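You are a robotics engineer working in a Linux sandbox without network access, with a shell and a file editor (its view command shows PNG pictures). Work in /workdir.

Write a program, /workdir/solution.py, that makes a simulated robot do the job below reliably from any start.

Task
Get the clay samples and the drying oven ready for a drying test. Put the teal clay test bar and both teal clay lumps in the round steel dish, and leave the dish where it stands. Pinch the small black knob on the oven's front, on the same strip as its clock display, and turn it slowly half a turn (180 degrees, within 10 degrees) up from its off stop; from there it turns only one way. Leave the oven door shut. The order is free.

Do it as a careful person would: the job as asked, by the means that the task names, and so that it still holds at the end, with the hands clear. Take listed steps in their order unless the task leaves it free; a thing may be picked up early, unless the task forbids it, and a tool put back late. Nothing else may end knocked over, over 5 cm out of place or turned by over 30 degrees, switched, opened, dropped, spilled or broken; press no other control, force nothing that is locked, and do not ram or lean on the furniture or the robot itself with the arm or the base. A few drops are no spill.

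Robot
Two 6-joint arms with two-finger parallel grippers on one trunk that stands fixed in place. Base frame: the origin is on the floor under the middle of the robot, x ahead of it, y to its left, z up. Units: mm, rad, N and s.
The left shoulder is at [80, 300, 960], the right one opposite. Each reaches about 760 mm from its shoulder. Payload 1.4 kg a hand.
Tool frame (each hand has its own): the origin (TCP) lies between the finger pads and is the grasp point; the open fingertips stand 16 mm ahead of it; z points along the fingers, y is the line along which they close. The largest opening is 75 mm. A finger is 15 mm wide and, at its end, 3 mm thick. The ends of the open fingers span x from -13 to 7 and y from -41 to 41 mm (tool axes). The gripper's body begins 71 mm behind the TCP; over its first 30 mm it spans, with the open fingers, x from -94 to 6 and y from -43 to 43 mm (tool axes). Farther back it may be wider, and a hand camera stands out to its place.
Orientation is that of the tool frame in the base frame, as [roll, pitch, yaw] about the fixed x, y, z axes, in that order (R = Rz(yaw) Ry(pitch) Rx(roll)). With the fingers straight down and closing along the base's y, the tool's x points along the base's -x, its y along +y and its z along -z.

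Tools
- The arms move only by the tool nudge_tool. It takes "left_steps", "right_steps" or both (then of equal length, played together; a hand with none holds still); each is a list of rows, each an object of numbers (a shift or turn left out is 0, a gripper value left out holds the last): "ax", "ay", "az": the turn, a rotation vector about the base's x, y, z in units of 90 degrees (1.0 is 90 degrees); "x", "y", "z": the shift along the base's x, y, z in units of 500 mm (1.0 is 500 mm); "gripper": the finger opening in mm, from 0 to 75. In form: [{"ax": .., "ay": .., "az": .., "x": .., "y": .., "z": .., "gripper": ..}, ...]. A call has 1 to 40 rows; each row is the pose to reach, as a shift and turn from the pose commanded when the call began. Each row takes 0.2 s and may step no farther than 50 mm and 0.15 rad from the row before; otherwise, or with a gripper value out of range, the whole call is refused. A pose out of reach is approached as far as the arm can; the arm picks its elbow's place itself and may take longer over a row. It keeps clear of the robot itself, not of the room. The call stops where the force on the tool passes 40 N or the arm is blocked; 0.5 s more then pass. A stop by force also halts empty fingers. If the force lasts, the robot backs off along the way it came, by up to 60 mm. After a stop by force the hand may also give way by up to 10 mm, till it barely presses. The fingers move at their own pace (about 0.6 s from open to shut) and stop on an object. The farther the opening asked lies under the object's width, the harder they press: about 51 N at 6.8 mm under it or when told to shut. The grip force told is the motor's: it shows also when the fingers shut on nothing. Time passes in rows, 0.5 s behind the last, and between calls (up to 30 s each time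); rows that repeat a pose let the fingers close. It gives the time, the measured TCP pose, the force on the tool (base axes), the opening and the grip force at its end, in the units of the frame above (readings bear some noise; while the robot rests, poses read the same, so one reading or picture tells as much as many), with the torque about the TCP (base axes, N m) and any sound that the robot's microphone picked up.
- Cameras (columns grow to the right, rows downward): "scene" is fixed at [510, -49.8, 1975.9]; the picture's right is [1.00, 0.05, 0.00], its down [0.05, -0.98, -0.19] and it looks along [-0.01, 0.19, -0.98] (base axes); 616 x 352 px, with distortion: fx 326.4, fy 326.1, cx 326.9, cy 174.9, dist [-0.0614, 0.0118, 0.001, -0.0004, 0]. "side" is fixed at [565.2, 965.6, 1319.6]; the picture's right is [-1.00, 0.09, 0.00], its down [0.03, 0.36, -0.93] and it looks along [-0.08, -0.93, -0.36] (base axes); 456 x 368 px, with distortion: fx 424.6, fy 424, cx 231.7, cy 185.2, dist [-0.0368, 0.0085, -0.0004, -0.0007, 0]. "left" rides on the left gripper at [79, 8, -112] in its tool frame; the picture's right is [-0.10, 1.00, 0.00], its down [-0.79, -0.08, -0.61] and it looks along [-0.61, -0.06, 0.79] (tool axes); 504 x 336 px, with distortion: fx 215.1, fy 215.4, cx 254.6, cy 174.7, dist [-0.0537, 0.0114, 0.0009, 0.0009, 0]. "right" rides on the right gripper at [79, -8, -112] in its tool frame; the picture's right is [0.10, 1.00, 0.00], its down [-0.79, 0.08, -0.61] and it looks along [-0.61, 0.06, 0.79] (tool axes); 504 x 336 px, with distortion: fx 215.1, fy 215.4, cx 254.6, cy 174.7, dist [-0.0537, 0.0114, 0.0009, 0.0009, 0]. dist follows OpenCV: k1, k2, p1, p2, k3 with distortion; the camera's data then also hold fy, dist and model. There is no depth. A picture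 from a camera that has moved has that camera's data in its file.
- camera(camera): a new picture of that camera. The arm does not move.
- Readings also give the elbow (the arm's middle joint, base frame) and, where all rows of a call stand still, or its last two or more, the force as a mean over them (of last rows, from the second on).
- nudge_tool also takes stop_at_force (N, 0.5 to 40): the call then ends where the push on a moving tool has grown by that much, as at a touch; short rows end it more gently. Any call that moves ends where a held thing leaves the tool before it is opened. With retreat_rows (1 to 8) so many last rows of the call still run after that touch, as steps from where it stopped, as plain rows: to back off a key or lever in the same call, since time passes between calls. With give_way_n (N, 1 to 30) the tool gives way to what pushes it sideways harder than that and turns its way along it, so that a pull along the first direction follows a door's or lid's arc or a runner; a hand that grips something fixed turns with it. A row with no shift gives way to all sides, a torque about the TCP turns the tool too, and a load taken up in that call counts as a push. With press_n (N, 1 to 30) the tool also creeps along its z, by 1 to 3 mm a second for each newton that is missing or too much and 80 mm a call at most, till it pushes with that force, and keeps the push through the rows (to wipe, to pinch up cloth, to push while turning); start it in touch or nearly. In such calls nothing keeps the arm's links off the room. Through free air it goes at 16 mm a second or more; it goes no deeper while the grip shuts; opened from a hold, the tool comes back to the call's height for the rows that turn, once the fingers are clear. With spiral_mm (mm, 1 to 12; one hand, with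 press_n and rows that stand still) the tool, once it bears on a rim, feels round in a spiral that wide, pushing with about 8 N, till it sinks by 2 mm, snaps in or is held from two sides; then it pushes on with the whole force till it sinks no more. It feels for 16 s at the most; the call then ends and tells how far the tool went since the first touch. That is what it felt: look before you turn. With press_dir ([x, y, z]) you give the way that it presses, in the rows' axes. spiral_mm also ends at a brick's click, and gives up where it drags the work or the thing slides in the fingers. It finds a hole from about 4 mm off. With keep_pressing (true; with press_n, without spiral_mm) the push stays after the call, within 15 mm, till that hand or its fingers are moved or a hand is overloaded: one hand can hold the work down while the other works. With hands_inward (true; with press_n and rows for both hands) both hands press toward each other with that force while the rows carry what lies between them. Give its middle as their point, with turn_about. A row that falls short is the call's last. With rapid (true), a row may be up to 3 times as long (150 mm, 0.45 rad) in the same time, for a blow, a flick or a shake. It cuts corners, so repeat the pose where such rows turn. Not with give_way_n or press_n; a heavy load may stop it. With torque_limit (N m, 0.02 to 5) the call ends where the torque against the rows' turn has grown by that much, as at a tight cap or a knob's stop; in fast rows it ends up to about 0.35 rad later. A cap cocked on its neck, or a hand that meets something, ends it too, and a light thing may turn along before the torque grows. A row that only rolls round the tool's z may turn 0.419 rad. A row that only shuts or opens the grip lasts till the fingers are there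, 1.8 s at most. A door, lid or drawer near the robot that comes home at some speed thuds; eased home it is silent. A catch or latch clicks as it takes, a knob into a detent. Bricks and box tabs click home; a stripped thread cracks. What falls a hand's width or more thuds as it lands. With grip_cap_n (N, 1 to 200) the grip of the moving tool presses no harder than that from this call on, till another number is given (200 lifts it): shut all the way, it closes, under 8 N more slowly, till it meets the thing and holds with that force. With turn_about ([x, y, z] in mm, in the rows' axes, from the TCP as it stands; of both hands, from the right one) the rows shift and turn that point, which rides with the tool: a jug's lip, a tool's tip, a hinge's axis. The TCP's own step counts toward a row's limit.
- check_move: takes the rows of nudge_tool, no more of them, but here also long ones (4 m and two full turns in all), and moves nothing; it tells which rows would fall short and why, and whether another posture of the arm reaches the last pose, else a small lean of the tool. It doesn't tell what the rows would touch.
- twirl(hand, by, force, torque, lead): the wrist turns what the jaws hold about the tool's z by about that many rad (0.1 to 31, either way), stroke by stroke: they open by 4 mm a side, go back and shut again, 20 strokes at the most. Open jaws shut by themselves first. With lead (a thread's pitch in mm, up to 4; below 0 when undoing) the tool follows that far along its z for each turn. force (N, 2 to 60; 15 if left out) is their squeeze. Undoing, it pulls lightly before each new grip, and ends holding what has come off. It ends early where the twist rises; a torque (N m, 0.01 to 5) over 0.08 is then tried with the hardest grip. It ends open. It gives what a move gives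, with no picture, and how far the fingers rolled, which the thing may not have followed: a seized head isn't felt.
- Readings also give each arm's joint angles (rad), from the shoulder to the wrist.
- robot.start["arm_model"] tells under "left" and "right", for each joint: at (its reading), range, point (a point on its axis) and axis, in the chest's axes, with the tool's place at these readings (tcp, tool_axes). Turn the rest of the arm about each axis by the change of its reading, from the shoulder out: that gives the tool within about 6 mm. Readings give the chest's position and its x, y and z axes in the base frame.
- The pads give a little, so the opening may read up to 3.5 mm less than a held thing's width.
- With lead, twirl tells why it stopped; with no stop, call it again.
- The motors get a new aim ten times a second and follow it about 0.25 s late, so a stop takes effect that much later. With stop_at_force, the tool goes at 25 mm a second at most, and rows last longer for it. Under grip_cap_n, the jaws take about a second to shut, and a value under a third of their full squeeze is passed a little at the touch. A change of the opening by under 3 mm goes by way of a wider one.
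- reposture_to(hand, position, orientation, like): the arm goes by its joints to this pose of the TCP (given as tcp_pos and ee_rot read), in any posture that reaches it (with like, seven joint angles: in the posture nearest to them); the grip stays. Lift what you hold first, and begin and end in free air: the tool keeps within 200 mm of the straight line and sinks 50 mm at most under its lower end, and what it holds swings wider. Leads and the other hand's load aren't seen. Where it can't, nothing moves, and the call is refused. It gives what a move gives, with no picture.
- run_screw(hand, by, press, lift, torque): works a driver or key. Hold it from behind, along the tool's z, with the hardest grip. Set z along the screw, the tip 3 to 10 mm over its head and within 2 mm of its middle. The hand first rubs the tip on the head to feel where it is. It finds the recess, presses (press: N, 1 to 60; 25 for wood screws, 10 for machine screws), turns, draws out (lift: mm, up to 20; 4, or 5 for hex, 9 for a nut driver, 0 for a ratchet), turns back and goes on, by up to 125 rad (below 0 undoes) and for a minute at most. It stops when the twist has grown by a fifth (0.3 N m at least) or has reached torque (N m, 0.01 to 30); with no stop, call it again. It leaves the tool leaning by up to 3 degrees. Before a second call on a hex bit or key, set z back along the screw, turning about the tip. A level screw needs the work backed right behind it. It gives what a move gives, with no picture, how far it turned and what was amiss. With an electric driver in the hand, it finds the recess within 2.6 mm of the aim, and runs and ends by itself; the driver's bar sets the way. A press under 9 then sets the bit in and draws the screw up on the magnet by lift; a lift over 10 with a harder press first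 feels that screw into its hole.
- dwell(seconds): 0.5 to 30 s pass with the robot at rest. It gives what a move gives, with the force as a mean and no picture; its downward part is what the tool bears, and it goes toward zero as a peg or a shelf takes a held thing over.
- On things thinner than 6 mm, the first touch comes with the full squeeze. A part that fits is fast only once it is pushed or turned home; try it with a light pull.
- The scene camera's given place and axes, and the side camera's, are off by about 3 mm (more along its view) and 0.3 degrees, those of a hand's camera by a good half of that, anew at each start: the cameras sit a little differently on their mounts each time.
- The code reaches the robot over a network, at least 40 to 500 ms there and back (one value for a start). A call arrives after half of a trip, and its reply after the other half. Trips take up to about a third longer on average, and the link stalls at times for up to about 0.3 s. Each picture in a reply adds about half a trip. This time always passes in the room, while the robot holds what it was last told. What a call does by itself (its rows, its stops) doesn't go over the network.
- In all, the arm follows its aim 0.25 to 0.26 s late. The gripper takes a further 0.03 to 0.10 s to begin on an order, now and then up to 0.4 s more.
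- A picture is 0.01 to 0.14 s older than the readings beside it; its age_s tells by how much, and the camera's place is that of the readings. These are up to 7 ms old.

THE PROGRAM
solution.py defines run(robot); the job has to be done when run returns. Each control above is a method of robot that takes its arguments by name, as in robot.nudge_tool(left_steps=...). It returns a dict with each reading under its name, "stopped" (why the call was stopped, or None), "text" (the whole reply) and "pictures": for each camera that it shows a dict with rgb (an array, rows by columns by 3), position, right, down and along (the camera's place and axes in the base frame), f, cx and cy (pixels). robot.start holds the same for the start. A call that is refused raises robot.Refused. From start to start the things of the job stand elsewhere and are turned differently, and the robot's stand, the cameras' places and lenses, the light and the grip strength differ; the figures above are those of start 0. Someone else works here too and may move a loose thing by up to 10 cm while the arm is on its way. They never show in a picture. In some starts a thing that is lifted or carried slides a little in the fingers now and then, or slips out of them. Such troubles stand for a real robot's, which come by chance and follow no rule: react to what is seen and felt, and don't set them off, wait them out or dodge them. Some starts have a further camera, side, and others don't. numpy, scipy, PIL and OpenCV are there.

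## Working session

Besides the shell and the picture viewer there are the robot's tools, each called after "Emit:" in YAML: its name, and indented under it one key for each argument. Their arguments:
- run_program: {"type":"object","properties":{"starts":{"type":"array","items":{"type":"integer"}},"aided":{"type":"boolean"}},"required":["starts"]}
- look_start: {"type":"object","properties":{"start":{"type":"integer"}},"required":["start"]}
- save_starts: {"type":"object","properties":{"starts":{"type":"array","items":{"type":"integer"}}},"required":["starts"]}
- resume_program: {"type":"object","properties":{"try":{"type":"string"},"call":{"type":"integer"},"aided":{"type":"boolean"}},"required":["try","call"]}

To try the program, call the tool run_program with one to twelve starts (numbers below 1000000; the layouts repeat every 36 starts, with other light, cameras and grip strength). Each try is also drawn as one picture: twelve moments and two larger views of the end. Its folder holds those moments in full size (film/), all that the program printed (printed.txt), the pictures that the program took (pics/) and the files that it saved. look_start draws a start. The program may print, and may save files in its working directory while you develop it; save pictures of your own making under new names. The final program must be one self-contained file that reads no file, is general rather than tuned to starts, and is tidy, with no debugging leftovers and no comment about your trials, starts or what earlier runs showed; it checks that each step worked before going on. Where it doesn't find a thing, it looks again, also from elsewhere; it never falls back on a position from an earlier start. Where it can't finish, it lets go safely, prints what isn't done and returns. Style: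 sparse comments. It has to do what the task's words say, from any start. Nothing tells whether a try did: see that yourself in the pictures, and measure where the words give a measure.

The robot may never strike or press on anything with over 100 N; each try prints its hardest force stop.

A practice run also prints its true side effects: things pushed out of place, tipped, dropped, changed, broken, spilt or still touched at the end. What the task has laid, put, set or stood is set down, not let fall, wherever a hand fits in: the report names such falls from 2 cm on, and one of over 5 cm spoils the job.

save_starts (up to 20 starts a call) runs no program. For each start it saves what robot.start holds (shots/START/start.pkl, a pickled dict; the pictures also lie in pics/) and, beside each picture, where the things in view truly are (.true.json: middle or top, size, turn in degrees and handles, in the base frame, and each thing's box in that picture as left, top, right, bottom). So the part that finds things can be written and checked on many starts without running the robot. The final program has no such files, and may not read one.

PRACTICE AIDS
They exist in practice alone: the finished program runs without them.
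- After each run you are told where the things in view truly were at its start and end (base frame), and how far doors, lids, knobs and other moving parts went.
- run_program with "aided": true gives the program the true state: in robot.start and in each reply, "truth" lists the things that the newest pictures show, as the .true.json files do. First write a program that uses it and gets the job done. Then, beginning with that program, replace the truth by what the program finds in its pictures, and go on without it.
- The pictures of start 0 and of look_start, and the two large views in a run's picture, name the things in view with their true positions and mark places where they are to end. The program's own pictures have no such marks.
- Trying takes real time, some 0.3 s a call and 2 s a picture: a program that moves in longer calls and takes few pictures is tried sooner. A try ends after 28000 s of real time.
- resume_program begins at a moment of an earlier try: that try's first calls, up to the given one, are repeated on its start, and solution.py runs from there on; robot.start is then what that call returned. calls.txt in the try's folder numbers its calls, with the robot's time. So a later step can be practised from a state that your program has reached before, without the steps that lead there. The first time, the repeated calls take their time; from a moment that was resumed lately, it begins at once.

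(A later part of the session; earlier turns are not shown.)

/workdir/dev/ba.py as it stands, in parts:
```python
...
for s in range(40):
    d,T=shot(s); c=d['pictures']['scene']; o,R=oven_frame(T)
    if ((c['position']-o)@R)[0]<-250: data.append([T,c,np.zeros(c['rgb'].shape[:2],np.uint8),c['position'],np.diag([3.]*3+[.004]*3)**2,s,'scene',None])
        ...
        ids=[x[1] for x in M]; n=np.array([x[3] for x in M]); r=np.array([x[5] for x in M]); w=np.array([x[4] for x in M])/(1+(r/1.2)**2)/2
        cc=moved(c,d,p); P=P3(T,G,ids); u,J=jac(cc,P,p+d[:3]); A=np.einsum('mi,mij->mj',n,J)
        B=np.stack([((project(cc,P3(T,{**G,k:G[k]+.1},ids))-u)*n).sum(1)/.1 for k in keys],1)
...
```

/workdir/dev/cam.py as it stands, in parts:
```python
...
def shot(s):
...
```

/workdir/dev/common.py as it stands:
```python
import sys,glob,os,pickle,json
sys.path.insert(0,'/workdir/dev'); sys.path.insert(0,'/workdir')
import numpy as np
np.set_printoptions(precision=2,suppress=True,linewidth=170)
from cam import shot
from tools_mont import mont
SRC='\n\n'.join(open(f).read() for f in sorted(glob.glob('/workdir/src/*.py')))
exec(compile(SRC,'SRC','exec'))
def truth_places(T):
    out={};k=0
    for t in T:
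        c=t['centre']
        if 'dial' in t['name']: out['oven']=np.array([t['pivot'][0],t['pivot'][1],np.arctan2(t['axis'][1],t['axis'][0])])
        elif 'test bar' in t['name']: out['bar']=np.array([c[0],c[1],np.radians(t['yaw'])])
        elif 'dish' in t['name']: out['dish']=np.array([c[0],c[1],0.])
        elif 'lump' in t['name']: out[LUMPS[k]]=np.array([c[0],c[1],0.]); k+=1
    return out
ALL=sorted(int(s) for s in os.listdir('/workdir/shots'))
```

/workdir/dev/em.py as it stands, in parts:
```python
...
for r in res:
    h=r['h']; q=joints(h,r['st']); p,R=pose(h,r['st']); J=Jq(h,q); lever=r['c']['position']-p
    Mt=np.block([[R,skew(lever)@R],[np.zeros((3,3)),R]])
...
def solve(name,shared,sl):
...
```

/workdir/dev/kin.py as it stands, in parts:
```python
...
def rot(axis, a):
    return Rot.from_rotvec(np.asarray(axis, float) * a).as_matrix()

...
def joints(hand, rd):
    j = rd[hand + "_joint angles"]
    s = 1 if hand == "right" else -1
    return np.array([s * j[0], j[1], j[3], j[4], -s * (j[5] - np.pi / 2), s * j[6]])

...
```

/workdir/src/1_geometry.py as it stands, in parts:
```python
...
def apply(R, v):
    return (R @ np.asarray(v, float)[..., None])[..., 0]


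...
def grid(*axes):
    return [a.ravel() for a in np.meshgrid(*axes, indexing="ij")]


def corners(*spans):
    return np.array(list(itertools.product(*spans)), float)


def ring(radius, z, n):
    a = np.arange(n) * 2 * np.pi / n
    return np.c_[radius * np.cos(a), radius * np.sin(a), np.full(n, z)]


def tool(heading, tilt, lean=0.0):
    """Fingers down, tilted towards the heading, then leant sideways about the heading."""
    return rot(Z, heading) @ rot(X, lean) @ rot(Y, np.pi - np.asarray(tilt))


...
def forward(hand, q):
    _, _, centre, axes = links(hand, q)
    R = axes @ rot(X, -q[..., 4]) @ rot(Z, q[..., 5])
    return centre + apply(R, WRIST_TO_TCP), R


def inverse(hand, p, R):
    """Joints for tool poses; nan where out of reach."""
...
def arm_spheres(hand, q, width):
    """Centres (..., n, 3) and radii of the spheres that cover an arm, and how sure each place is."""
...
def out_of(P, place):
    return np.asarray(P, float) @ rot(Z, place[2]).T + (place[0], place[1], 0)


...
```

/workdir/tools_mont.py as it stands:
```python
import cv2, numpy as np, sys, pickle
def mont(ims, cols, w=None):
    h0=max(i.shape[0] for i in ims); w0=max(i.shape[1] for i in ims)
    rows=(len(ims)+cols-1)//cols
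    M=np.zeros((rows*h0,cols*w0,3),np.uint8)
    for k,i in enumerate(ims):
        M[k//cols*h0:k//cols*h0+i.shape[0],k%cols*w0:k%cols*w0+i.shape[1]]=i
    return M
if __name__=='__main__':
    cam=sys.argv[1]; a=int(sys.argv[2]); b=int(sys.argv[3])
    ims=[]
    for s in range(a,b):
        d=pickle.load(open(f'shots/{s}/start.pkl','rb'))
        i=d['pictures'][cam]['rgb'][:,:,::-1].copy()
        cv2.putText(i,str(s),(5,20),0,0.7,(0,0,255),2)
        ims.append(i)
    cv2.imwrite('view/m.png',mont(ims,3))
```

```bash
cd /workdir; cat > src/2_vision.py <<'E'
def knob_body():
    disc = ring(KNOB_R, 0, 20)[:, :2]
    return np.vstack([np.c_[np.full(20, x), disc + (0, KNOB_Z)] for x in (0, -KNOB_BODY)])


def knob_fin(angle):
    return corners((-KNOB_BODY, -KNOB_FIN), (-4.5, 4.5), (-16, 16)) @ rot(X, angle).T + (0, 0, KNOB_Z)


LUMP_SHAPE = np.vstack([ring(r, BENCH_Z + h, 12) for r, h in ((10, 1), (20, 8), (19, 15), (9, 23))])
SHAPES = {"bar": corners((-50, 50), (-15, 15), (BENCH_Z, BENCH_Z + 25)),
          "dish": np.r_[ring(DISH_FLOOR_R + 1, BENCH_Z, 40), ring(DISH_R, BENCH_Z + DISH_H, 40)],
          LUMPS[0]: LUMP_SHAPE, LUMPS[1]: LUMP_SHAPE}
DISPLAY = corners([0.3], (250.7, 359.4), (944.8, 998.3))
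WINDOW = corners([0], (16, 302), (1136, 1364))
# Straight edges: their ends, and the way to the darker side where there is one.
BENCH_EDGES = [((BENCH_FRONT, -150, BENCH_Z), (BENCH_FRONT, 900, BENCH_Z), None),
               ((-215, BENCH_END, BENCH_Z), (-20, BENCH_END, BENCH_Z), None)]
STRIP_EDGES = [((-2.6, -75, 919.1), (-2.6, 395, 919.1), -Z), ((-8.3, -75, 1028.5), (-8.3, 395, 1028.5), -Z * 0 + Z)]


class View:
    """A picture, with the readings that go with it."""

    def __init__(self, name, picture, joints, widths):
        self.name, self.joints, self.widths = name, joints, widths
        self.rgb = np.asarray(picture["rgb"], np.float32)
        self.shade = np.log(self.rgb @ np.float32([0.7, 0.3, 0]) + 8)
        self.position = np.array(picture["position"], float)
        self.axes = Rotation.from_matrix(np.array([picture[k] for k in ("right", "down", "along")]).T).as_matrix()
        self.focal = np.array([picture["f"], picture.get("fy", picture["f"])], float)
        self.centre = np.array([picture["cx"], picture["cy"]], float)
        self.dist = np.array(picture.get("dist", np.zeros(5)), float)

    def pixels(self, P, pose):
        """Pixels of points; nan for those far outside the field of view."""
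        C = (P - pose[0]) @ pose[1]
        depth = np.where(C[..., 2] > 0.5 * np.linalg.norm(C, axis=-1), C[..., 2], np.nan)
        x, y = C[..., 0] / depth, C[..., 1] / depth
        k1, k2, p1, p2, k3 = self.dist
        r2 = x * x + y * y
        g = 1 + r2 * (k1 + r2 * (k2 + r2 * k3))
        return np.stack([x * g + 2 * p1 * x * y + p2 * (r2 + 2 * x * x),
                         y * g + 2 * p2 * x * y + p1 * (r2 + 2 * y * y)], -1) * self.focal + self.centre

    def gradients(self, blur, free):
        smooth = cv2.GaussianBlur(self.shade * free, (0, 0), blur) / (cv2.GaussianBlur(free, (0, 0), blur) + 1e-3)
        return np.dstack([cv2.Sobel(smooth, cv2.CV_32F, *d) * free for d in ((1, 0), (0, 1))]) * (blur / 3.2)


def lookup(image, pixels, mode=cv2.INTER_LINEAR):
    return cv2.remap(image, np.nan_to_num(pixels, nan=-9.0).astype(np.float32), None, mode)


def unit(v):
    return v / (np.linalg.norm(v, axis=-1, keepdims=True) + 1e-9)


def across(v):
    return unit(v[..., ::-1] * (1, -1))


def edge_strength(gradient, normals, signed):
    """0 to 1 for an edge along the model's; below 0 for one across it or of the wrong sign."""
    g = (gradient * normals).sum(-1)
    skew = abs((gradient * across(normals)).sum(-1))
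    return np.tanh((np.where(signed, g, 0.7 * abs(g)) - 0.5 * skew) / 0.4)


class Belief:
    """Kalman filter over the places of things and the errors of cameras and joint readings."""

    PLAY = rad([0.2, 0.17, 0.2, 0.22, 0.22, 0.3])

    def __init__(self):
        spread = {"scene": [3, 3, 4] + [rad(0.25)] * 3}
        for hand in HANDS:
            spread[hand] = rad([0.5, 1.8, 2.4, 2.8, 1.8, 3.2])
            spread[hand + " play"] = self.PLAY
            spread[hand + " mount"] = [1.5] * 3 + [rad(0.17)] * 3
        for name in ("oven", "dish") + CLAY:
            spread[name] = [1, 1, 0]
        ends = np.cumsum([len(s) for s in spread.values()])
        self.slot = {k: slice(e - len(s), e) for (k, s), e in zip(spread.items(), ends)}
        self.x = np.zeros(ends[-1])
        self.P = np.diag(np.concatenate(list(spread.values())) ** 2)
        self.steps = np.where(np.diag(self.P) >= 1, 0.05, 2e-4)
        self.known = set()
        self.knob_angle = 0.0
        self.rng = np.random.default_rng(0)
        for hand in HANDS:
            self.tie_to_fingertips(hand)

    def tie_to_fingertips(self, hand):
        """The joint errors largely cancel at the fingertips, which lie only millimetres off."""
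        q, s = inverse(hand, ARM_BASE[hand] + (420, 0, -50), tool(0, 0.3)), self.slot[hand]
        J = (forward(hand, q + 1e-4 * np.eye(6))[0] - forward(hand, q)[0]).T / 1e-4
        self.P[s, s] = np.linalg.inv(np.linalg.inv(self.P[s, s]) + J.T @ J / 6.0**2)

    def __getitem__(self, name):
        return self.x[self.slot[name]].copy()

    def reset(self, name, value, spread):
        s = self.slot[name]
        self.x[s], self.P[s], self.P[:, s] = value, 0, 0
        self.P[s, s] = np.diag(np.square(spread))

    def put(self, name, place, spread=5.0):
        self.reset(name, place, [spread, spread, {"bar": 0.07, "oven": 0.015}.get(name, 0)])
        self.known.add(name)

    def moved(self, hand, by):
        """The play in a joint is drawn anew as the joint travels."""
        s, keep = self.slot[hand + " play"], np.exp(-abs(by) / 0.25) * 0.97
        self.x[s] *= keep
        self.P[s] *= keep[:, None]
        self.P[:, s] *= keep
        self.P[s, s] += np.diag(self.PLAY**2 * (1 - keep**2))

    def offset(self, hand, x=None):
        x = self.x if x is None else x
        return x[self.slot[hand]] + x[self.slot[hand + " play"]]

    def camera(self, view, x=None):
        x = self.x if x is None else x
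        if view.name not in HANDS:
            d = x[self.slot["scene"]]
            return view.position + d[:3], Rotation.from_rotvec(d[3:]).as_matrix() @ view.axes
        q, d = view.joints[view.name], x[self.slot[view.name + " mount"]]
        (p0, p), (R0, R) = forward(view.name, np.array([q, q + self.offset(view.name, x)]))
        return (p + R @ ((view.position - p0) @ R0 + d[:3]),
                R @ Rotation.from_rotvec(d[3:]).as_matrix() @ R0.T @ view.axes)

    def free_pixels(self, view):
        """1 where the robot's arms do not hide the view."""
        pose, hidden = self.camera(view), np.zeros(view.shade.shape, np.uint8)
        n = 2 * len(FINGER)
        for hand in HANDS:
            P, radii, _ = arm_spheres(hand, view.joints[hand] + self.offset(hand), view.widths[hand])
            rack = P[2 * n:2 * n + 12]
            for part in (P[:n], P[n:2 * n], rack, np.r_[rack, P[n + 11:n + 13], P[11:13]]):
                fill_hull(hidden, view.pixels(part, pose))
            own = hand == view.name
            for u, r, d in zip(view.pixels(P, pose), radii, np.linalg.norm(P - pose[0], axis=1)):
                if r > (20 if own else 0) and np.isfinite(u).all():
                    size = (r + (0 if own else 10)) / d * view.focal[0]
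                    cv2.circle(hidden, tuple(u.astype(int).tolist()), int(size), 1, -1)
        size = 13 if view.name in HANDS else 7
        free = 1 - cv2.dilate(hidden, np.ones((size, size), np.uint8)).astype(np.float32)
        free[:3] = free[-3:] = free[:, :3] = free[:, -3:] = 0
        return free

    def outlines(self, view, x, spacing):
        """Points on the visible edges of the model, with their picture normals (dark to light)."""
        pose, in_hand = self.camera(view, x), view.name in HANDS
        bodies = [("oven", DISPLAY, 0.6), ("oven", knob_body(), 0.6), ("oven", knob_fin(self.knob_angle), 2.0)]
        if not in_hand:
            bodies += [("oven", corners(*HANDLE), None), ("oven", corners(*DOOR), None)]
        doubts = {"bar": 0.8, "dish": None if in_hand else 1.0}
        bodies += [(n, SHAPES[n], doubts.get(n, 4.0)) for n in SHAPES if n in self.known]
        parts, hulls = [], []
        for frame, V, doubt in bodies:
            world = out_of(V, x[self.slot[frame]])
            u = view.pixels(world, pose)
            seen = np.isfinite(u).all(1)
            if seen.sum() < 3:
                continue
            V, u = V[seen], u[seen]
            i = cv2.convexHull(u.astype(np.float32), returnPoints=False)[:, 0]
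            hulls.append((u[i].astype(np.float32), np.linalg.norm(world.mean(0) - pose[0])))
            if doubt is None or not seen.all():
                continue
            side = u[np.roll(i, -1)] - u[i]
            run = np.r_[0, np.cumsum(np.linalg.norm(side, axis=1))]
            count = max(int(run[-1] / spacing), 14)
            at = (np.arange(count) + 0.5) / count * run[-1]
            j = np.searchsorted(run, at, "right") - 1
            f = ((at - run[j]) / (run[j + 1] - run[j]))[:, None]
            normals = across(side[j])
            normals *= np.sign(((u[i][j] - u[i].mean(0)) * normals).sum(1))[:, None]
            parts.append((frame, V[i][j] * (1 - f) + V[np.roll(i, -1)][j] * f, normals, True, doubt, len(hulls) - 1))
        oven = x[self.slot["oven"]]
        for a, b, dark in BENCH_EDGES + (STRIP_EDGES if in_hand else []):
            V = np.linspace(a, b, int(np.linalg.norm(np.subtract(b, a)) / (2.5 * spacing)))
            u = view.pixels(out_of(V, oven), pose)
            normals = across(view.pixels(out_of(V + unit(V[1] - V[0]), oven), pose) - u)
            if dark is not None:
                normals *= -np.sign(((view.pixels(out_of(V + dark, oven), pose) - u) * normals).sum(1))[:, None]
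            parts.append(("oven", V, normals, dark is not None, 0.8, None))
        kept = []
        for frame, V, normals, signed, doubt, own in parts:
            world = out_of(V, x[self.slot[frame]])
            u, depth = view.pixels(world, pose), np.linalg.norm(world - pose[0], axis=1)
            ok = (abs(u - view.centre) < view.centre + 30).all(1) & np.isfinite(normals).all(1)
            for k, (hull, distance) in enumerate(hulls):
                near = ok & (u > hull.min(0) - 2).all(1) & (u < hull.max(0) + 2).all(1) & (depth + 30 > distance)
                for m in np.flatnonzero(near & (k != own)):
                    ok[m] = cv2.pointPolygonTest(hull, tuple(u[m]), True) < -1.5
            if ok.any():
                kept.append((frame, V[ok], normals[ok], np.full(ok.sum(), signed), doubt * view.focal[0] / depth[ok]))
        return kept

    def linearise(self, view, x, spacing):
        parts = self.outlines(view, x, spacing)
        if not parts:
            return None

        def pixels(state):
            world = np.vstack([out_of(V, state[self.slot[frame]]) for frame, V, *_ in parts])
            return view.pixels(world, self.camera(view, state))

        u = pixels(x)
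        J = np.zeros(u.shape + x.shape)
        names = [k for k in self.slot if k.startswith(view.name)] + [part[0] for part in parts]
        for i in {i for k in names for i in range(len(x))[self.slot[k]]}:
            J[..., i] = (pixels(x + self.steps[i] * (np.arange(len(x)) == i)) - u) / self.steps[i]
        group = np.concatenate([np.full(len(part[1]), k) for k, part in enumerate(parts)])
        normals, signed, doubt = (np.concatenate([part[k] for part in parts]) for k in (2, 3, 4))
        return u, np.nan_to_num(J), normals, signed, doubt, group, np.array([part[0] for part in parts])[group]

    def search(self, view, free, root):
        """Coarse to fine random search along the directions in which the picture is least sure."""
        z, basis, blur = np.zeros(len(self.x)), None, 6.0
        while blur > 1.4:
            model = self.linearise(view, self.x + root @ z, 7)
            if model is None:
                break
            u, J, normals, signed, doubt, _, _ = model
            J = J @ root
            if basis is None:
                _, size, directions = np.linalg.svd(J.reshape(-1, len(z)), full_matrices=False)
                basis, cov = directions[:8].T, np.eye(8)
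                blur = np.clip(np.linalg.norm(size) / np.sqrt(len(u)) / 2, 2, 6)
            tries = self.rng.multivariate_normal(np.zeros(8), cov, 2500)
            found = lookup(view.gradients(blur, free), u + np.tensordot(tries, J @ basis, (1, 2)))
            score = edge_strength(found, normals, signed) @ np.minimum(1, 1.5 / np.sqrt(doubt))
            best = tries[np.argsort(0.5 * np.square(tries + z @ basis).sum(1) - score)[:60]]
            z, cov, blur = z + basis @ best.mean(0), 1.5 * np.cov(best.T) + 0.003 * np.eye(8), blur * 0.8
        return z

    def observe(self, view):
        """Fits the model to a picture's edges. Gives the share of each thing's visible outline
        that was found, and learns nothing from a picture in which the fixtures do not fit."""
        free = self.free_pixels(view)
        values, vectors = np.linalg.eigh(self.P)
        root = vectors * np.sqrt(np.maximum(values, 0))
        z = self.search(view, free, root)
        smooth = cv2.GaussianBlur(view.shade, (0, 0), 0.7)
        along = np.arange(-14, 14.01, 0.25)
        for window in (5.0, 3.5, 2.5):
            model = self.linearise(view, self.x + root @ z, 4)
            if model is None:
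                return {}
            u, J, normals, signed, doubt, group, frames = model
            probes = u[:, None] + along[:, None] * normals[:, None]
            profile, reach = lookup(smooth, probes, cv2.INTER_CUBIC), np.minimum(window + 1.5 * doubt, 12)
            clear = ((lookup(free, probes) > 0.99) | (abs(along) > reach[:, None])).all(1)
            rise, at = profile[:, 8:] - profile[:, :-8], along[4:-4]
            rise = np.where(signed[:, None], rise, abs(rise))
            k = np.argmax(rise * np.exp(-0.5 * (at / reach[:, None]) ** 2), 1)
            miss, rise = at[k], rise[np.arange(len(k)), k]
            weight = clear * np.clip(rise / 0.2, 0, 1) ** 2 * (abs(miss) < reach)
            weight *= np.minimum(1, 12 / (np.bincount(group, weight) + 1e-9))[group]
            A, noise = np.einsum("mi,mij->mj", normals, J) @ root, np.hypot(0.7, doubt)
            dz = np.zeros_like(z)
            for _ in range(5):
                w = weight / (noise**2 + (miss - A @ dz) ** 2 / 1.5)
                information = A.T @ (A * w[:, None]) + np.eye(len(z))
                dz = np.linalg.solve(information, A.T @ (w * miss) - z)
            z = z + dz
        hit = (rise > 0.07) & (abs(miss - A @ dz) < 1.6 * noise)
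        share = {n: hit[clear & (frames == n)].mean() for n in set(frames) if (clear & (frames == n)).sum() >= 8}
        if share.get("oven", 0) < 0.5 or z @ z > 60:
            return {}
        self.x = self.x + root @ z
        self.P = root @ np.linalg.solve(information, root.T)
        return share


def fill_hull(mask, pixels):
    pixels = pixels[np.isfinite(pixels).all(1)]
    if len(pixels) > 2:
        cv2.fillConvexPoly(mask, cv2.convexHull(pixels.round().astype(np.int32)), 1)


def find_oven(belief, view):
    """The oven's place: the bench's front edge first, then the fixtures along it."""
    pose, free = belief.camera(view), belief.free_pixels(view)
    gradient = view.gradients(1.3, free)

    def strength(a, b, count, signed):
        points = a[:, None] + np.linspace(0.03, 0.97, count)[:, None] * (b - a)[:, None]
        u = view.pixels(points, pose)
        normals = np.nan_to_num(across(view.pixels(points + unit(b - a)[:, None], pose) - u))
        return edge_strength(lookup(gradient, u), normals, signed).sum(1)

    yaw, distance = grid(rad(np.arange(-90, 90, 0.75)), np.arange(300, 800, 4.0))
    ahead, left = apply(rot(Z, yaw), X), apply(rot(Z, yaw), Y)
    foot = ahead * distance[:, None] + BENCH_Z * Z
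    lines = strength(foot - 700 * left, foot + 700 * left, 70, False)
    edges = [(np.array(a, float), np.array(b, float), n, False) for (a, b, _), n in zip(BENCH_EDGES, (45, 14))]
    face = np.c_[np.full(8, -10), ring(KNOB_R, 0, 8)[:, :2] + (0, KNOB_Z)]
    handle = corners([-61], (-55, -35), HANDLE[2])
    for outline, n in ((DISPLAY[[0, 2, 3, 1]], 4), (WINDOW[[0, 2, 3, 1]], 6), (face, 2), (handle[[0, 2, 3, 1]], 4)):
        edges += [(b, a, n, True) for a, b in zip(outline, np.roll(outline, -1, 0))]
    best = (0, None)
    for _ in range(12):
        k = np.argmax(lines)
        lines[(abs(yaw - yaw[k]) < 0.04) & (abs(distance - distance[k]) < 14)] = -np.inf
        dx, dy = grid((-5, 0, 5), np.arange(-800, 500, 4.0))
        origins = np.outer(distance[k] - BENCH_FRONT + dx, ahead[k]) + np.outer(dy, left[k])
        R = rot(Z, yaw[k])
        score = sum(strength(origins + R @ a, origins + R @ b, n, signed) for a, b, n, signed in edges)
        if score.max() > best[0]:
            best = (score.max(), np.r_[origins[np.argmax(score), :2], yaw[k]])
    return best
E
sed -i 's/-Z \* 0 + Z)/Z)/' src/2_vision.py
cat >> dev/common.py <<'E'
def rd_joints(h,rd):
    j=rd[h+"_joint angles"]; s=1 if h=="right" else -1
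    return np.array([s*j[0],j[1],j[3],j[4],-s*(j[5]-np.pi/2),s*j[6]])
def mkview(name,pic,st): return View(name,pic,{h:rd_joints(h,st) for h in HANDS},{h:st[h+'_gripper_width'] for h in HANDS})
def drawfit(b,v,scale=1):
    im=v.rgb[:,:,::-1].copy(); fr=b.free_pixels(v); im[fr<.5]=im[fr<.5]*.6+(90,0,0); im=cv2.resize(im.clip(0,255).astype(np.uint8),None,fx=scale,fy=scale)
    m=b.linearise(v,b.x,4)
    if m is not None:
        for u in m[0]: cv2.circle(im,tuple(((u+.5)*scale).astype(int).tolist()),1 if scale>1 else 0,(0,0,255),-1)
    return im
E
cat > dev/t_oven.py <<'E'
from common import *
import time
for s in ALL:
    d,T=shot(s); W=truth_places(T); b=Belief(); v=mkview('scene',d['pictures']['scene'],d); t=time.time()
    sc,o=find_oven(b,v); e=o-W['oven']; b.put('oven',o,6); sh=b.observe(v); e2=b['oven']-W['oven']
    print(s,round(sc,1),e*[1,1,57],e2*[1,1,57],{str(k):round(float(x),2) for k,x in sh.items()},round(time.time()-t,1),'BAD' if np.abs(e2*[1,1,500]).max()>15 or not sh else '')
E
cd dev; python3 t_oven.py > t_oven.txt; head -20 t_oven.txt; grep -c BAD t_oven.txt
```

```text
0 16.1 [289.    12.22   1.49] [289.    12.22   1.49] {} 1.4 BAD
1 18.1 [305.38  91.35   0.75] [305.38  91.35   0.75] {} 1.2 BAD
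2 23.2 [ 365.15 -370.65    0.  ] [ 366.11 -369.9     0.25] {'oven': 0.52} 1.1 BAD
3 23.3 [   4. -102.    0.] [  3.83 -89.93  -0.02] {'oven': 0.6} 1.1 BAD
4 18.1 [   0. -106.    0.] [   3.31 -107.91   -0.15] {'oven': 0.55} 1.5 BAD
5 22.0 [-40.   2.   0.] [-39.2    1.68   0.09] {'oven': 0.65} 1.3 BAD
6 25.6 [231.  -4.   0.] [231.  -4.   0.] {} 1.2 BAD
7 22.1 [ -4. 268.   0.] [ -3.22 271.19  -0.06] {'oven': 0.69} 1.6 BAD
8 22.1 [235.15  -3.99  -2.98] [235.15  -3.99  -2.98] {} 1.2 BAD
9 17.4 [ 249.26 -232.55    2.24] [ 249.26 -232.55    2.24] {} 1.2 BAD
10 15.3 [   0. -426.    0.] [   0.28 -426.01    0.06] {'oven': 0.88} 1.3 BAD
11 22.2 [  4. 218.   0.] [  4.01 219.5   -0.04] {'oven': 0.63} 1.4 BAD
12 24.2 [  16. -392.    0.] [  15.24 -394.4    -0.46] {'oven': 0.53} 1.6 BAD
13 21.4 [  0. 160.   0.] [ -0.08 159.12   0.05] {'oven': 0.56} 1.4 BAD
14 17.6 [-951.   -391.    -89.54] [-950.99 -391.96  -89.55] {'oven': 0.76} 1.2 BAD
15 19.6 [   4. -290.    0.] [   3.47 -282.71   -0.64] {'oven': 0.53} 1.5 BAD
16 18.7 [236.   0.   0.] [236.   0.   0.] {} 1.2 BAD
17 19.1 [  -7.98 -221.95   -0.75] [  -5.01 -215.29   -0.34] {'oven': 0.53} 1.3 BAD
18 21.9 [  13.26 -309.86    0.75] [  12.13 -309.9     0.44] {'oven': 0.78} 1.0 BAD
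19 22.9 [   6. -110.    0.] [   7.39 -108.5     0.  ] {'oven': 0.53} 1.2 BAD
77
```

```bash
cd /workdir && ls -la . src dev && cat src/1_geometry.py
```

```text
.:
total 52
drwxr-xr-x  9 agent agent 4096 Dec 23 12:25 .
drwxr-xr-x 22 root  root  4096 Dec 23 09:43 ..
drwxr-xr-x  2 agent agent 4096 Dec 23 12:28 dev
drwxr-xr-x  2 agent agent 4096 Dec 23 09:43 pics
drwxr-xr-x  9 agent agent 4096 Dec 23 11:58 runs
drwxr-xr-x 82 agent agent 4096 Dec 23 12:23 shots
-rw-r--r--  1 agent agent 5213 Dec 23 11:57 solution.py
drwxr-xr-x  2 agent agent 4096 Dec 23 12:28 src
drwxr-xr-x  3 agent agent 4096 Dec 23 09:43 start0
-rw-r--r--  1 agent agent  794 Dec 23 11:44 tools_list.py
-rw-r--r--  1 agent agent  684 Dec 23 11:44 tools_mont.py
drwxr-xr-x  2 agent agent 4096 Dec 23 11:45 view

dev:
total 8372
drwxr-xr-x 2 agent agent    4096 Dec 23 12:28 .
drwxr-xr-x 9 agent agent    4096 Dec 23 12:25 ..
-rw-r--r-- 1 agent agent     460 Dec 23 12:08 G.pkl
-rw-r--r-- 1 agent agent    2062 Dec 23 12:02 ba.py
-rw-r--r-- 1 agent agent    1540 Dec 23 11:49 cam.py
-rw-r--r-- 1 agent agent    1475 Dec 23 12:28 common.py
-rw-r--r-- 1 agent agent    3418 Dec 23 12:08 em.py
-rw-r--r-- 1 agent agent    1019 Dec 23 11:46 ex1.py
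-rw-r--r-- 1 agent agent    1000 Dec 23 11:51 ex2.py
-rw-r--r-- 1 agent agent     910 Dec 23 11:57 ex3.py
-rw-r--r-- 1 agent agent    2317 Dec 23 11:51 exlib.py
-rw-r--r-- 1 agent agent    1432 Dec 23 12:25 feas.py
-rw-r--r-- 1 agent agent     988 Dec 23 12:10 fr.py
-rw-r--r-- 1 agent agent    1986 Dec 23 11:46 kin.py
-rw-r--r-- 1 agent agent    1948 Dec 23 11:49 ov.py
-rw-r--r-- 1 agent agent     633 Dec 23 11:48 pm.py
-rw-r--r-- 1 agent agent    7888 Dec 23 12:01 pnp.py
-rw-r--r-- 1 agent agent    7052 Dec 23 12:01 pnp.txt
-rw-r--r-- 1 agent agent 8475110 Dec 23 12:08 res.pkl
-rw-r--r-- 1 agent agent     429 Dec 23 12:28 t_oven.py
-rw-r--r-- 1 agent agent    5644 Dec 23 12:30 t_oven.txt

src:
total 36
drwxr-xr-x 2 agent agent  4096 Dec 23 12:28 .
drwxr-xr-x 9 agent agent  4096 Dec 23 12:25 ..
-rw-r--r-- 1 agent agent  7062 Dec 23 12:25 1_geometry.py
-rw-r--r-- 1 agent agent 16579 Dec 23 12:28 2_vision.py
"""Puts the clay bar and both lumps in the steel dish and turns the oven's knob half a turn."""
import itertools

import cv2
import numpy as np
from scipy.spatial.transform import Rotation

rad = np.radians
X, Y, Z = np.eye(3)
HANDS = ("left", "right")
LUMPS = ("first lump", "second lump")
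CLAY = ("bar",) + LUMPS

# The workplace in the oven's frame: origin on the floor under the knob's root, x into the oven.
BENCH_Z, BENCH_FRONT, BENCH_END, WALL_Y = 900.0, -227.0, -158.6, -355.0
KNOB_Z, KNOB_R, KNOB_BODY, KNOB_FIN = 972.0, 16.6, 15.2, 25.4
STRIP = ((0, 600), (-85, 405), (900, 1028))
DOOR = ((-10, 600), (-85, 405), (1028, 1490))
HANDLE = ((-71, 0), (-55, -35), (1158, 1354))
SCALE = ((20, 450), (560, 900), (900, 1010))
KNOB = ((-KNOB_FIN, 0), (-KNOB_R, KNOB_R), (KNOB_Z - KNOB_R, KNOB_Z + KNOB_R))
BENCH = ((BENCH_FRONT, 600), (BENCH_END, 2000), (0, BENCH_Z))
BAR_HALF = np.array([50.0, 15.0, 12.5])
LUMP_R, LUMP_H = 21.0, 25.0
DISH_R, DISH_FLOOR_R, DISH_H, DISH_FLOOR = 74.0, 62.0, 42.0, 2.0

# Joints in this order: azimuth, shoulder, elbow, wrist pitch, wrist swing, roll.
UPPER, FORE, BEND, WRIST, SHOULDER = 264.0, 252.3, 0.2402, 73.8, 20.0
WRIST_TO_TCP = np.array([44.1, 0.0, 166.5])
ARM_BASE = {"left": np.array([60.0, 300.0, 960.0]), "right": np.array([60.0, -300.0, 960.0])}
Q_LOW = np.array([-2.4, -1.4, 0.52, -1.43, -1.43, -1.93])
Q_HIGH = np.array([2.4, 1.95, 2.9, 1.43, 1.43, 1.93])
PINCH = np.array([-1.0, 0.0, 8.0])
OPEN = 75.0


def rot(axis, angle):
    """Rotation matrices about a unit axis for an array of angles."""
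    k = np.cross(np.eye(3), axis)
    a = np.asarray(angle, float)[..., None, None]
    return np.eye(3) + np.sin(a) * k + (1 - np.cos(a)) * (k @ k)


def apply(R, v):
    return (R @ np.asarray(v, float)[..., None])[..., 0]


def turn_between(R0, R1):
    return Rotation.from_matrix(R1 @ np.swapaxes(R0, -1, -2)).as_rotvec()


def wrap(angle, period=2 * np.pi):
    return (angle + period / 2) % period - period / 2


def grid(*axes):
    return [a.ravel() for a in np.meshgrid(*axes, indexing="ij")]


def corners(*spans):
    return np.array(list(itertools.product(*spans)), float)


def ring(radius, z, n):
    a = np.arange(n) * 2 * np.pi / n
    return np.c_[radius * np.cos(a), radius * np.sin(a), np.full(n, z)]


def tool(heading, tilt, lean=0.0):
    """Fingers down, tilted towards the heading, then leant sideways about the heading."""
    return rot(Z, heading) @ rot(X, lean) @ rot(Y, np.pi - np.asarray(tilt))


def links(hand, q):
    """Elbow, wrist pitch joint, wrist centre, and the axes of the link between the last two."""
    az, q2, q3, q4 = np.moveaxis(q, -1, 0)[:4]
    out = apply(rot(Z, az), X)

    def along(a):
        return out * np.sin(a)[..., None] + Z * np.cos(a)[..., None]

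    elbow = ARM_BASE[hand] + SHOULDER * out + UPPER * along(q2)
    pitch = elbow + FORE * along(q2 + q3 - BEND)
    return elbow, pitch, pitch + WRIST * along(q2 + q3 + q4), rot(Z, az) @ rot(Y, q2 + q3 + q4)


def forward(hand, q):
    _, _, centre, axes = links(hand, q)
    R = axes @ rot(X, -q[..., 4]) @ rot(Z, q[..., 5])
    return centre + apply(R, WRIST_TO_TCP), R


def inverse(hand, p, R):
    """Joints for tool poses; nan where out of reach."""
    w = p - apply(R, WRIST_TO_TCP) - ARM_BASE[hand]
    az = np.arctan2(w[..., 1], w[..., 0])
    A = rot(Z, -az) @ R
    swing = np.arcsin(np.clip(A[..., 1, 2], -1, 1))
    pitch = np.arctan2(A[..., 0, 2], A[..., 2, 2]) % (2 * np.pi)
    B = rot(X, swing) @ rot(Y, -pitch) @ A
    r = np.hypot(w[..., 0], w[..., 1]) - SHOULDER - WRIST * np.sin(pitch)
    h = w[..., 2] - WRIST * np.cos(pitch)
    c = (r * r + h * h - UPPER**2 - FORE**2) / (2 * UPPER * FORE)
    e = np.arccos(np.where(abs(c) <= 1, c, np.nan))
    q2 = np.arctan2(r, h) - np.arctan2(FORE * np.sin(e), UPPER + FORE * np.cos(e))
    return np.stack([az, q2, e + BEND, pitch - q2 - e - BEND, swing,
                     np.arctan2(B[..., 1, 0], B[..., 0, 0])], -1)


def joint_room(q):
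    return np.nan_to_num(np.minimum(q - Q_LOW, Q_HIGH - q), nan=-1.0).min(-1)


# A finger's outline in the tool frame: x, z and its thickness there.
FINGER = np.array([[7, 16, 3], [-5, 16, 3], [7, 4, 4], [-16, 5, 4], [7, -9, 6], [-30, -9, 6],
                   [7, -21, 12], [7, -33, 17], [-48, -26, 10], [7, -45, 23], [-66, -40, 13],
                   [7, -65, 23], [-40, -65, 23], [-80, -50, 12], [-94, -57, 12], [-94, -66, 12]], float)
# The rest of the hand as spheres: x, y, z, radius.
BODY = np.array([[x, y, z, 3] for x in (-91, 3) for y in (-41, 0, 41) for z in (-68, -90)]
                + [[-44, 0, z, 31] for z in (-100, -130, -160, -190)] + [[-84, 0, -102, 14]]
                + [[x, 4, -120, 8] for x in (0, 20, 40, 60)]
                + [[x, y, z, 1] for x, z in ((70, -119), (88, -105), (103, -124), (84, -138))
                   for y in (-4, 20)], float)


def finger_points(width, side):
    x, z, thick = FINGER.T
    return np.r_[np.c_[x, np.full_like(x, side * width / 2), z], np.c_[x, side * (width / 2 + thick), z]]


def arm_spheres(hand, q, width):
    """Centres (..., n, 3) and radii of the spheres that cover an arm, and how sure each place is."""
    p, R = forward(hand, q)
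    elbow, pitch, centre, axes = links(hand, q)
    body = BODY[:, :3] * (1, 1 if hand == "left" else -1, 1)
    local = np.r_[finger_points(width, 1), finger_points(width, -1), body]
    motor = [centre + apply(axes, (x, 0, 0)) for x in (-55, -70)]
    arm = np.stack(motor + [pitch] + [pitch + f * (elbow - pitch) for f in (0.25, 0.5, 0.75, 1)], -2)
    points = np.concatenate([p[..., None, :] + local @ np.swapaxes(R, -1, -2), arm], -2)
    radii = np.r_[np.zeros(4 * len(FINGER)), BODY[:, 3], 44, 42, 48, 45, 45, 50, 55]
    doubt = np.r_[1 + 0.055 * np.hypot(local[:, 0], local[:, 2] - 10), np.full(7, 12.0)]
    return points, radii, doubt


def box_distance(P, box):
    d = np.stack([np.maximum(lo - P[..., i], P[..., i] - hi) for i, (lo, hi) in enumerate(box)])
    return np.linalg.norm(np.maximum(d, 0), axis=0) + np.minimum(d.max(0), 0)


def into(P, place):
    """Points in the frame of something that stands at (x, y, yaw)."""
    return (P - (place[0], place[1], 0)) @ rot(Z, place[2])


def out_of(P, place):
    return np.asarray(P, float) @ rot(Z, place[2]).T + (place[0], place[1], 0)


def thing_distance(P, name, place):
    """Distance of points to the dish's wall or to a piece of clay."""
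    if name == "bar":
        return box_distance(into(P, place), ((-50, 50), (-15, 15), (BENCH_Z, BENCH_Z + 26)))
    r, h = np.hypot(P[..., 0] - place[0], P[..., 1] - place[1]), P[..., 2] - BENCH_Z
    if name == "dish":
        slope = DISH_R - DISH_FLOOR_R
        f = np.clip(((r - DISH_FLOOR_R) * slope + h * DISH_H) / (slope**2 + DISH_H**2), 0, 1)
        return np.hypot(r - DISH_FLOOR_R - f * slope, h - f * DISH_H) - 1
    return np.hypot(np.maximum(r - LUMP_R + LUMP_H / 2, 0), h - LUMP_H / 2) - LUMP_H / 2 - 1


def room_distance(P, oven, boxes):
    P = into(P, oven)
    return np.minimum.reduce([box_distance(P, b) for b in boxes] + [P[..., 1] - WALL_Y])
```

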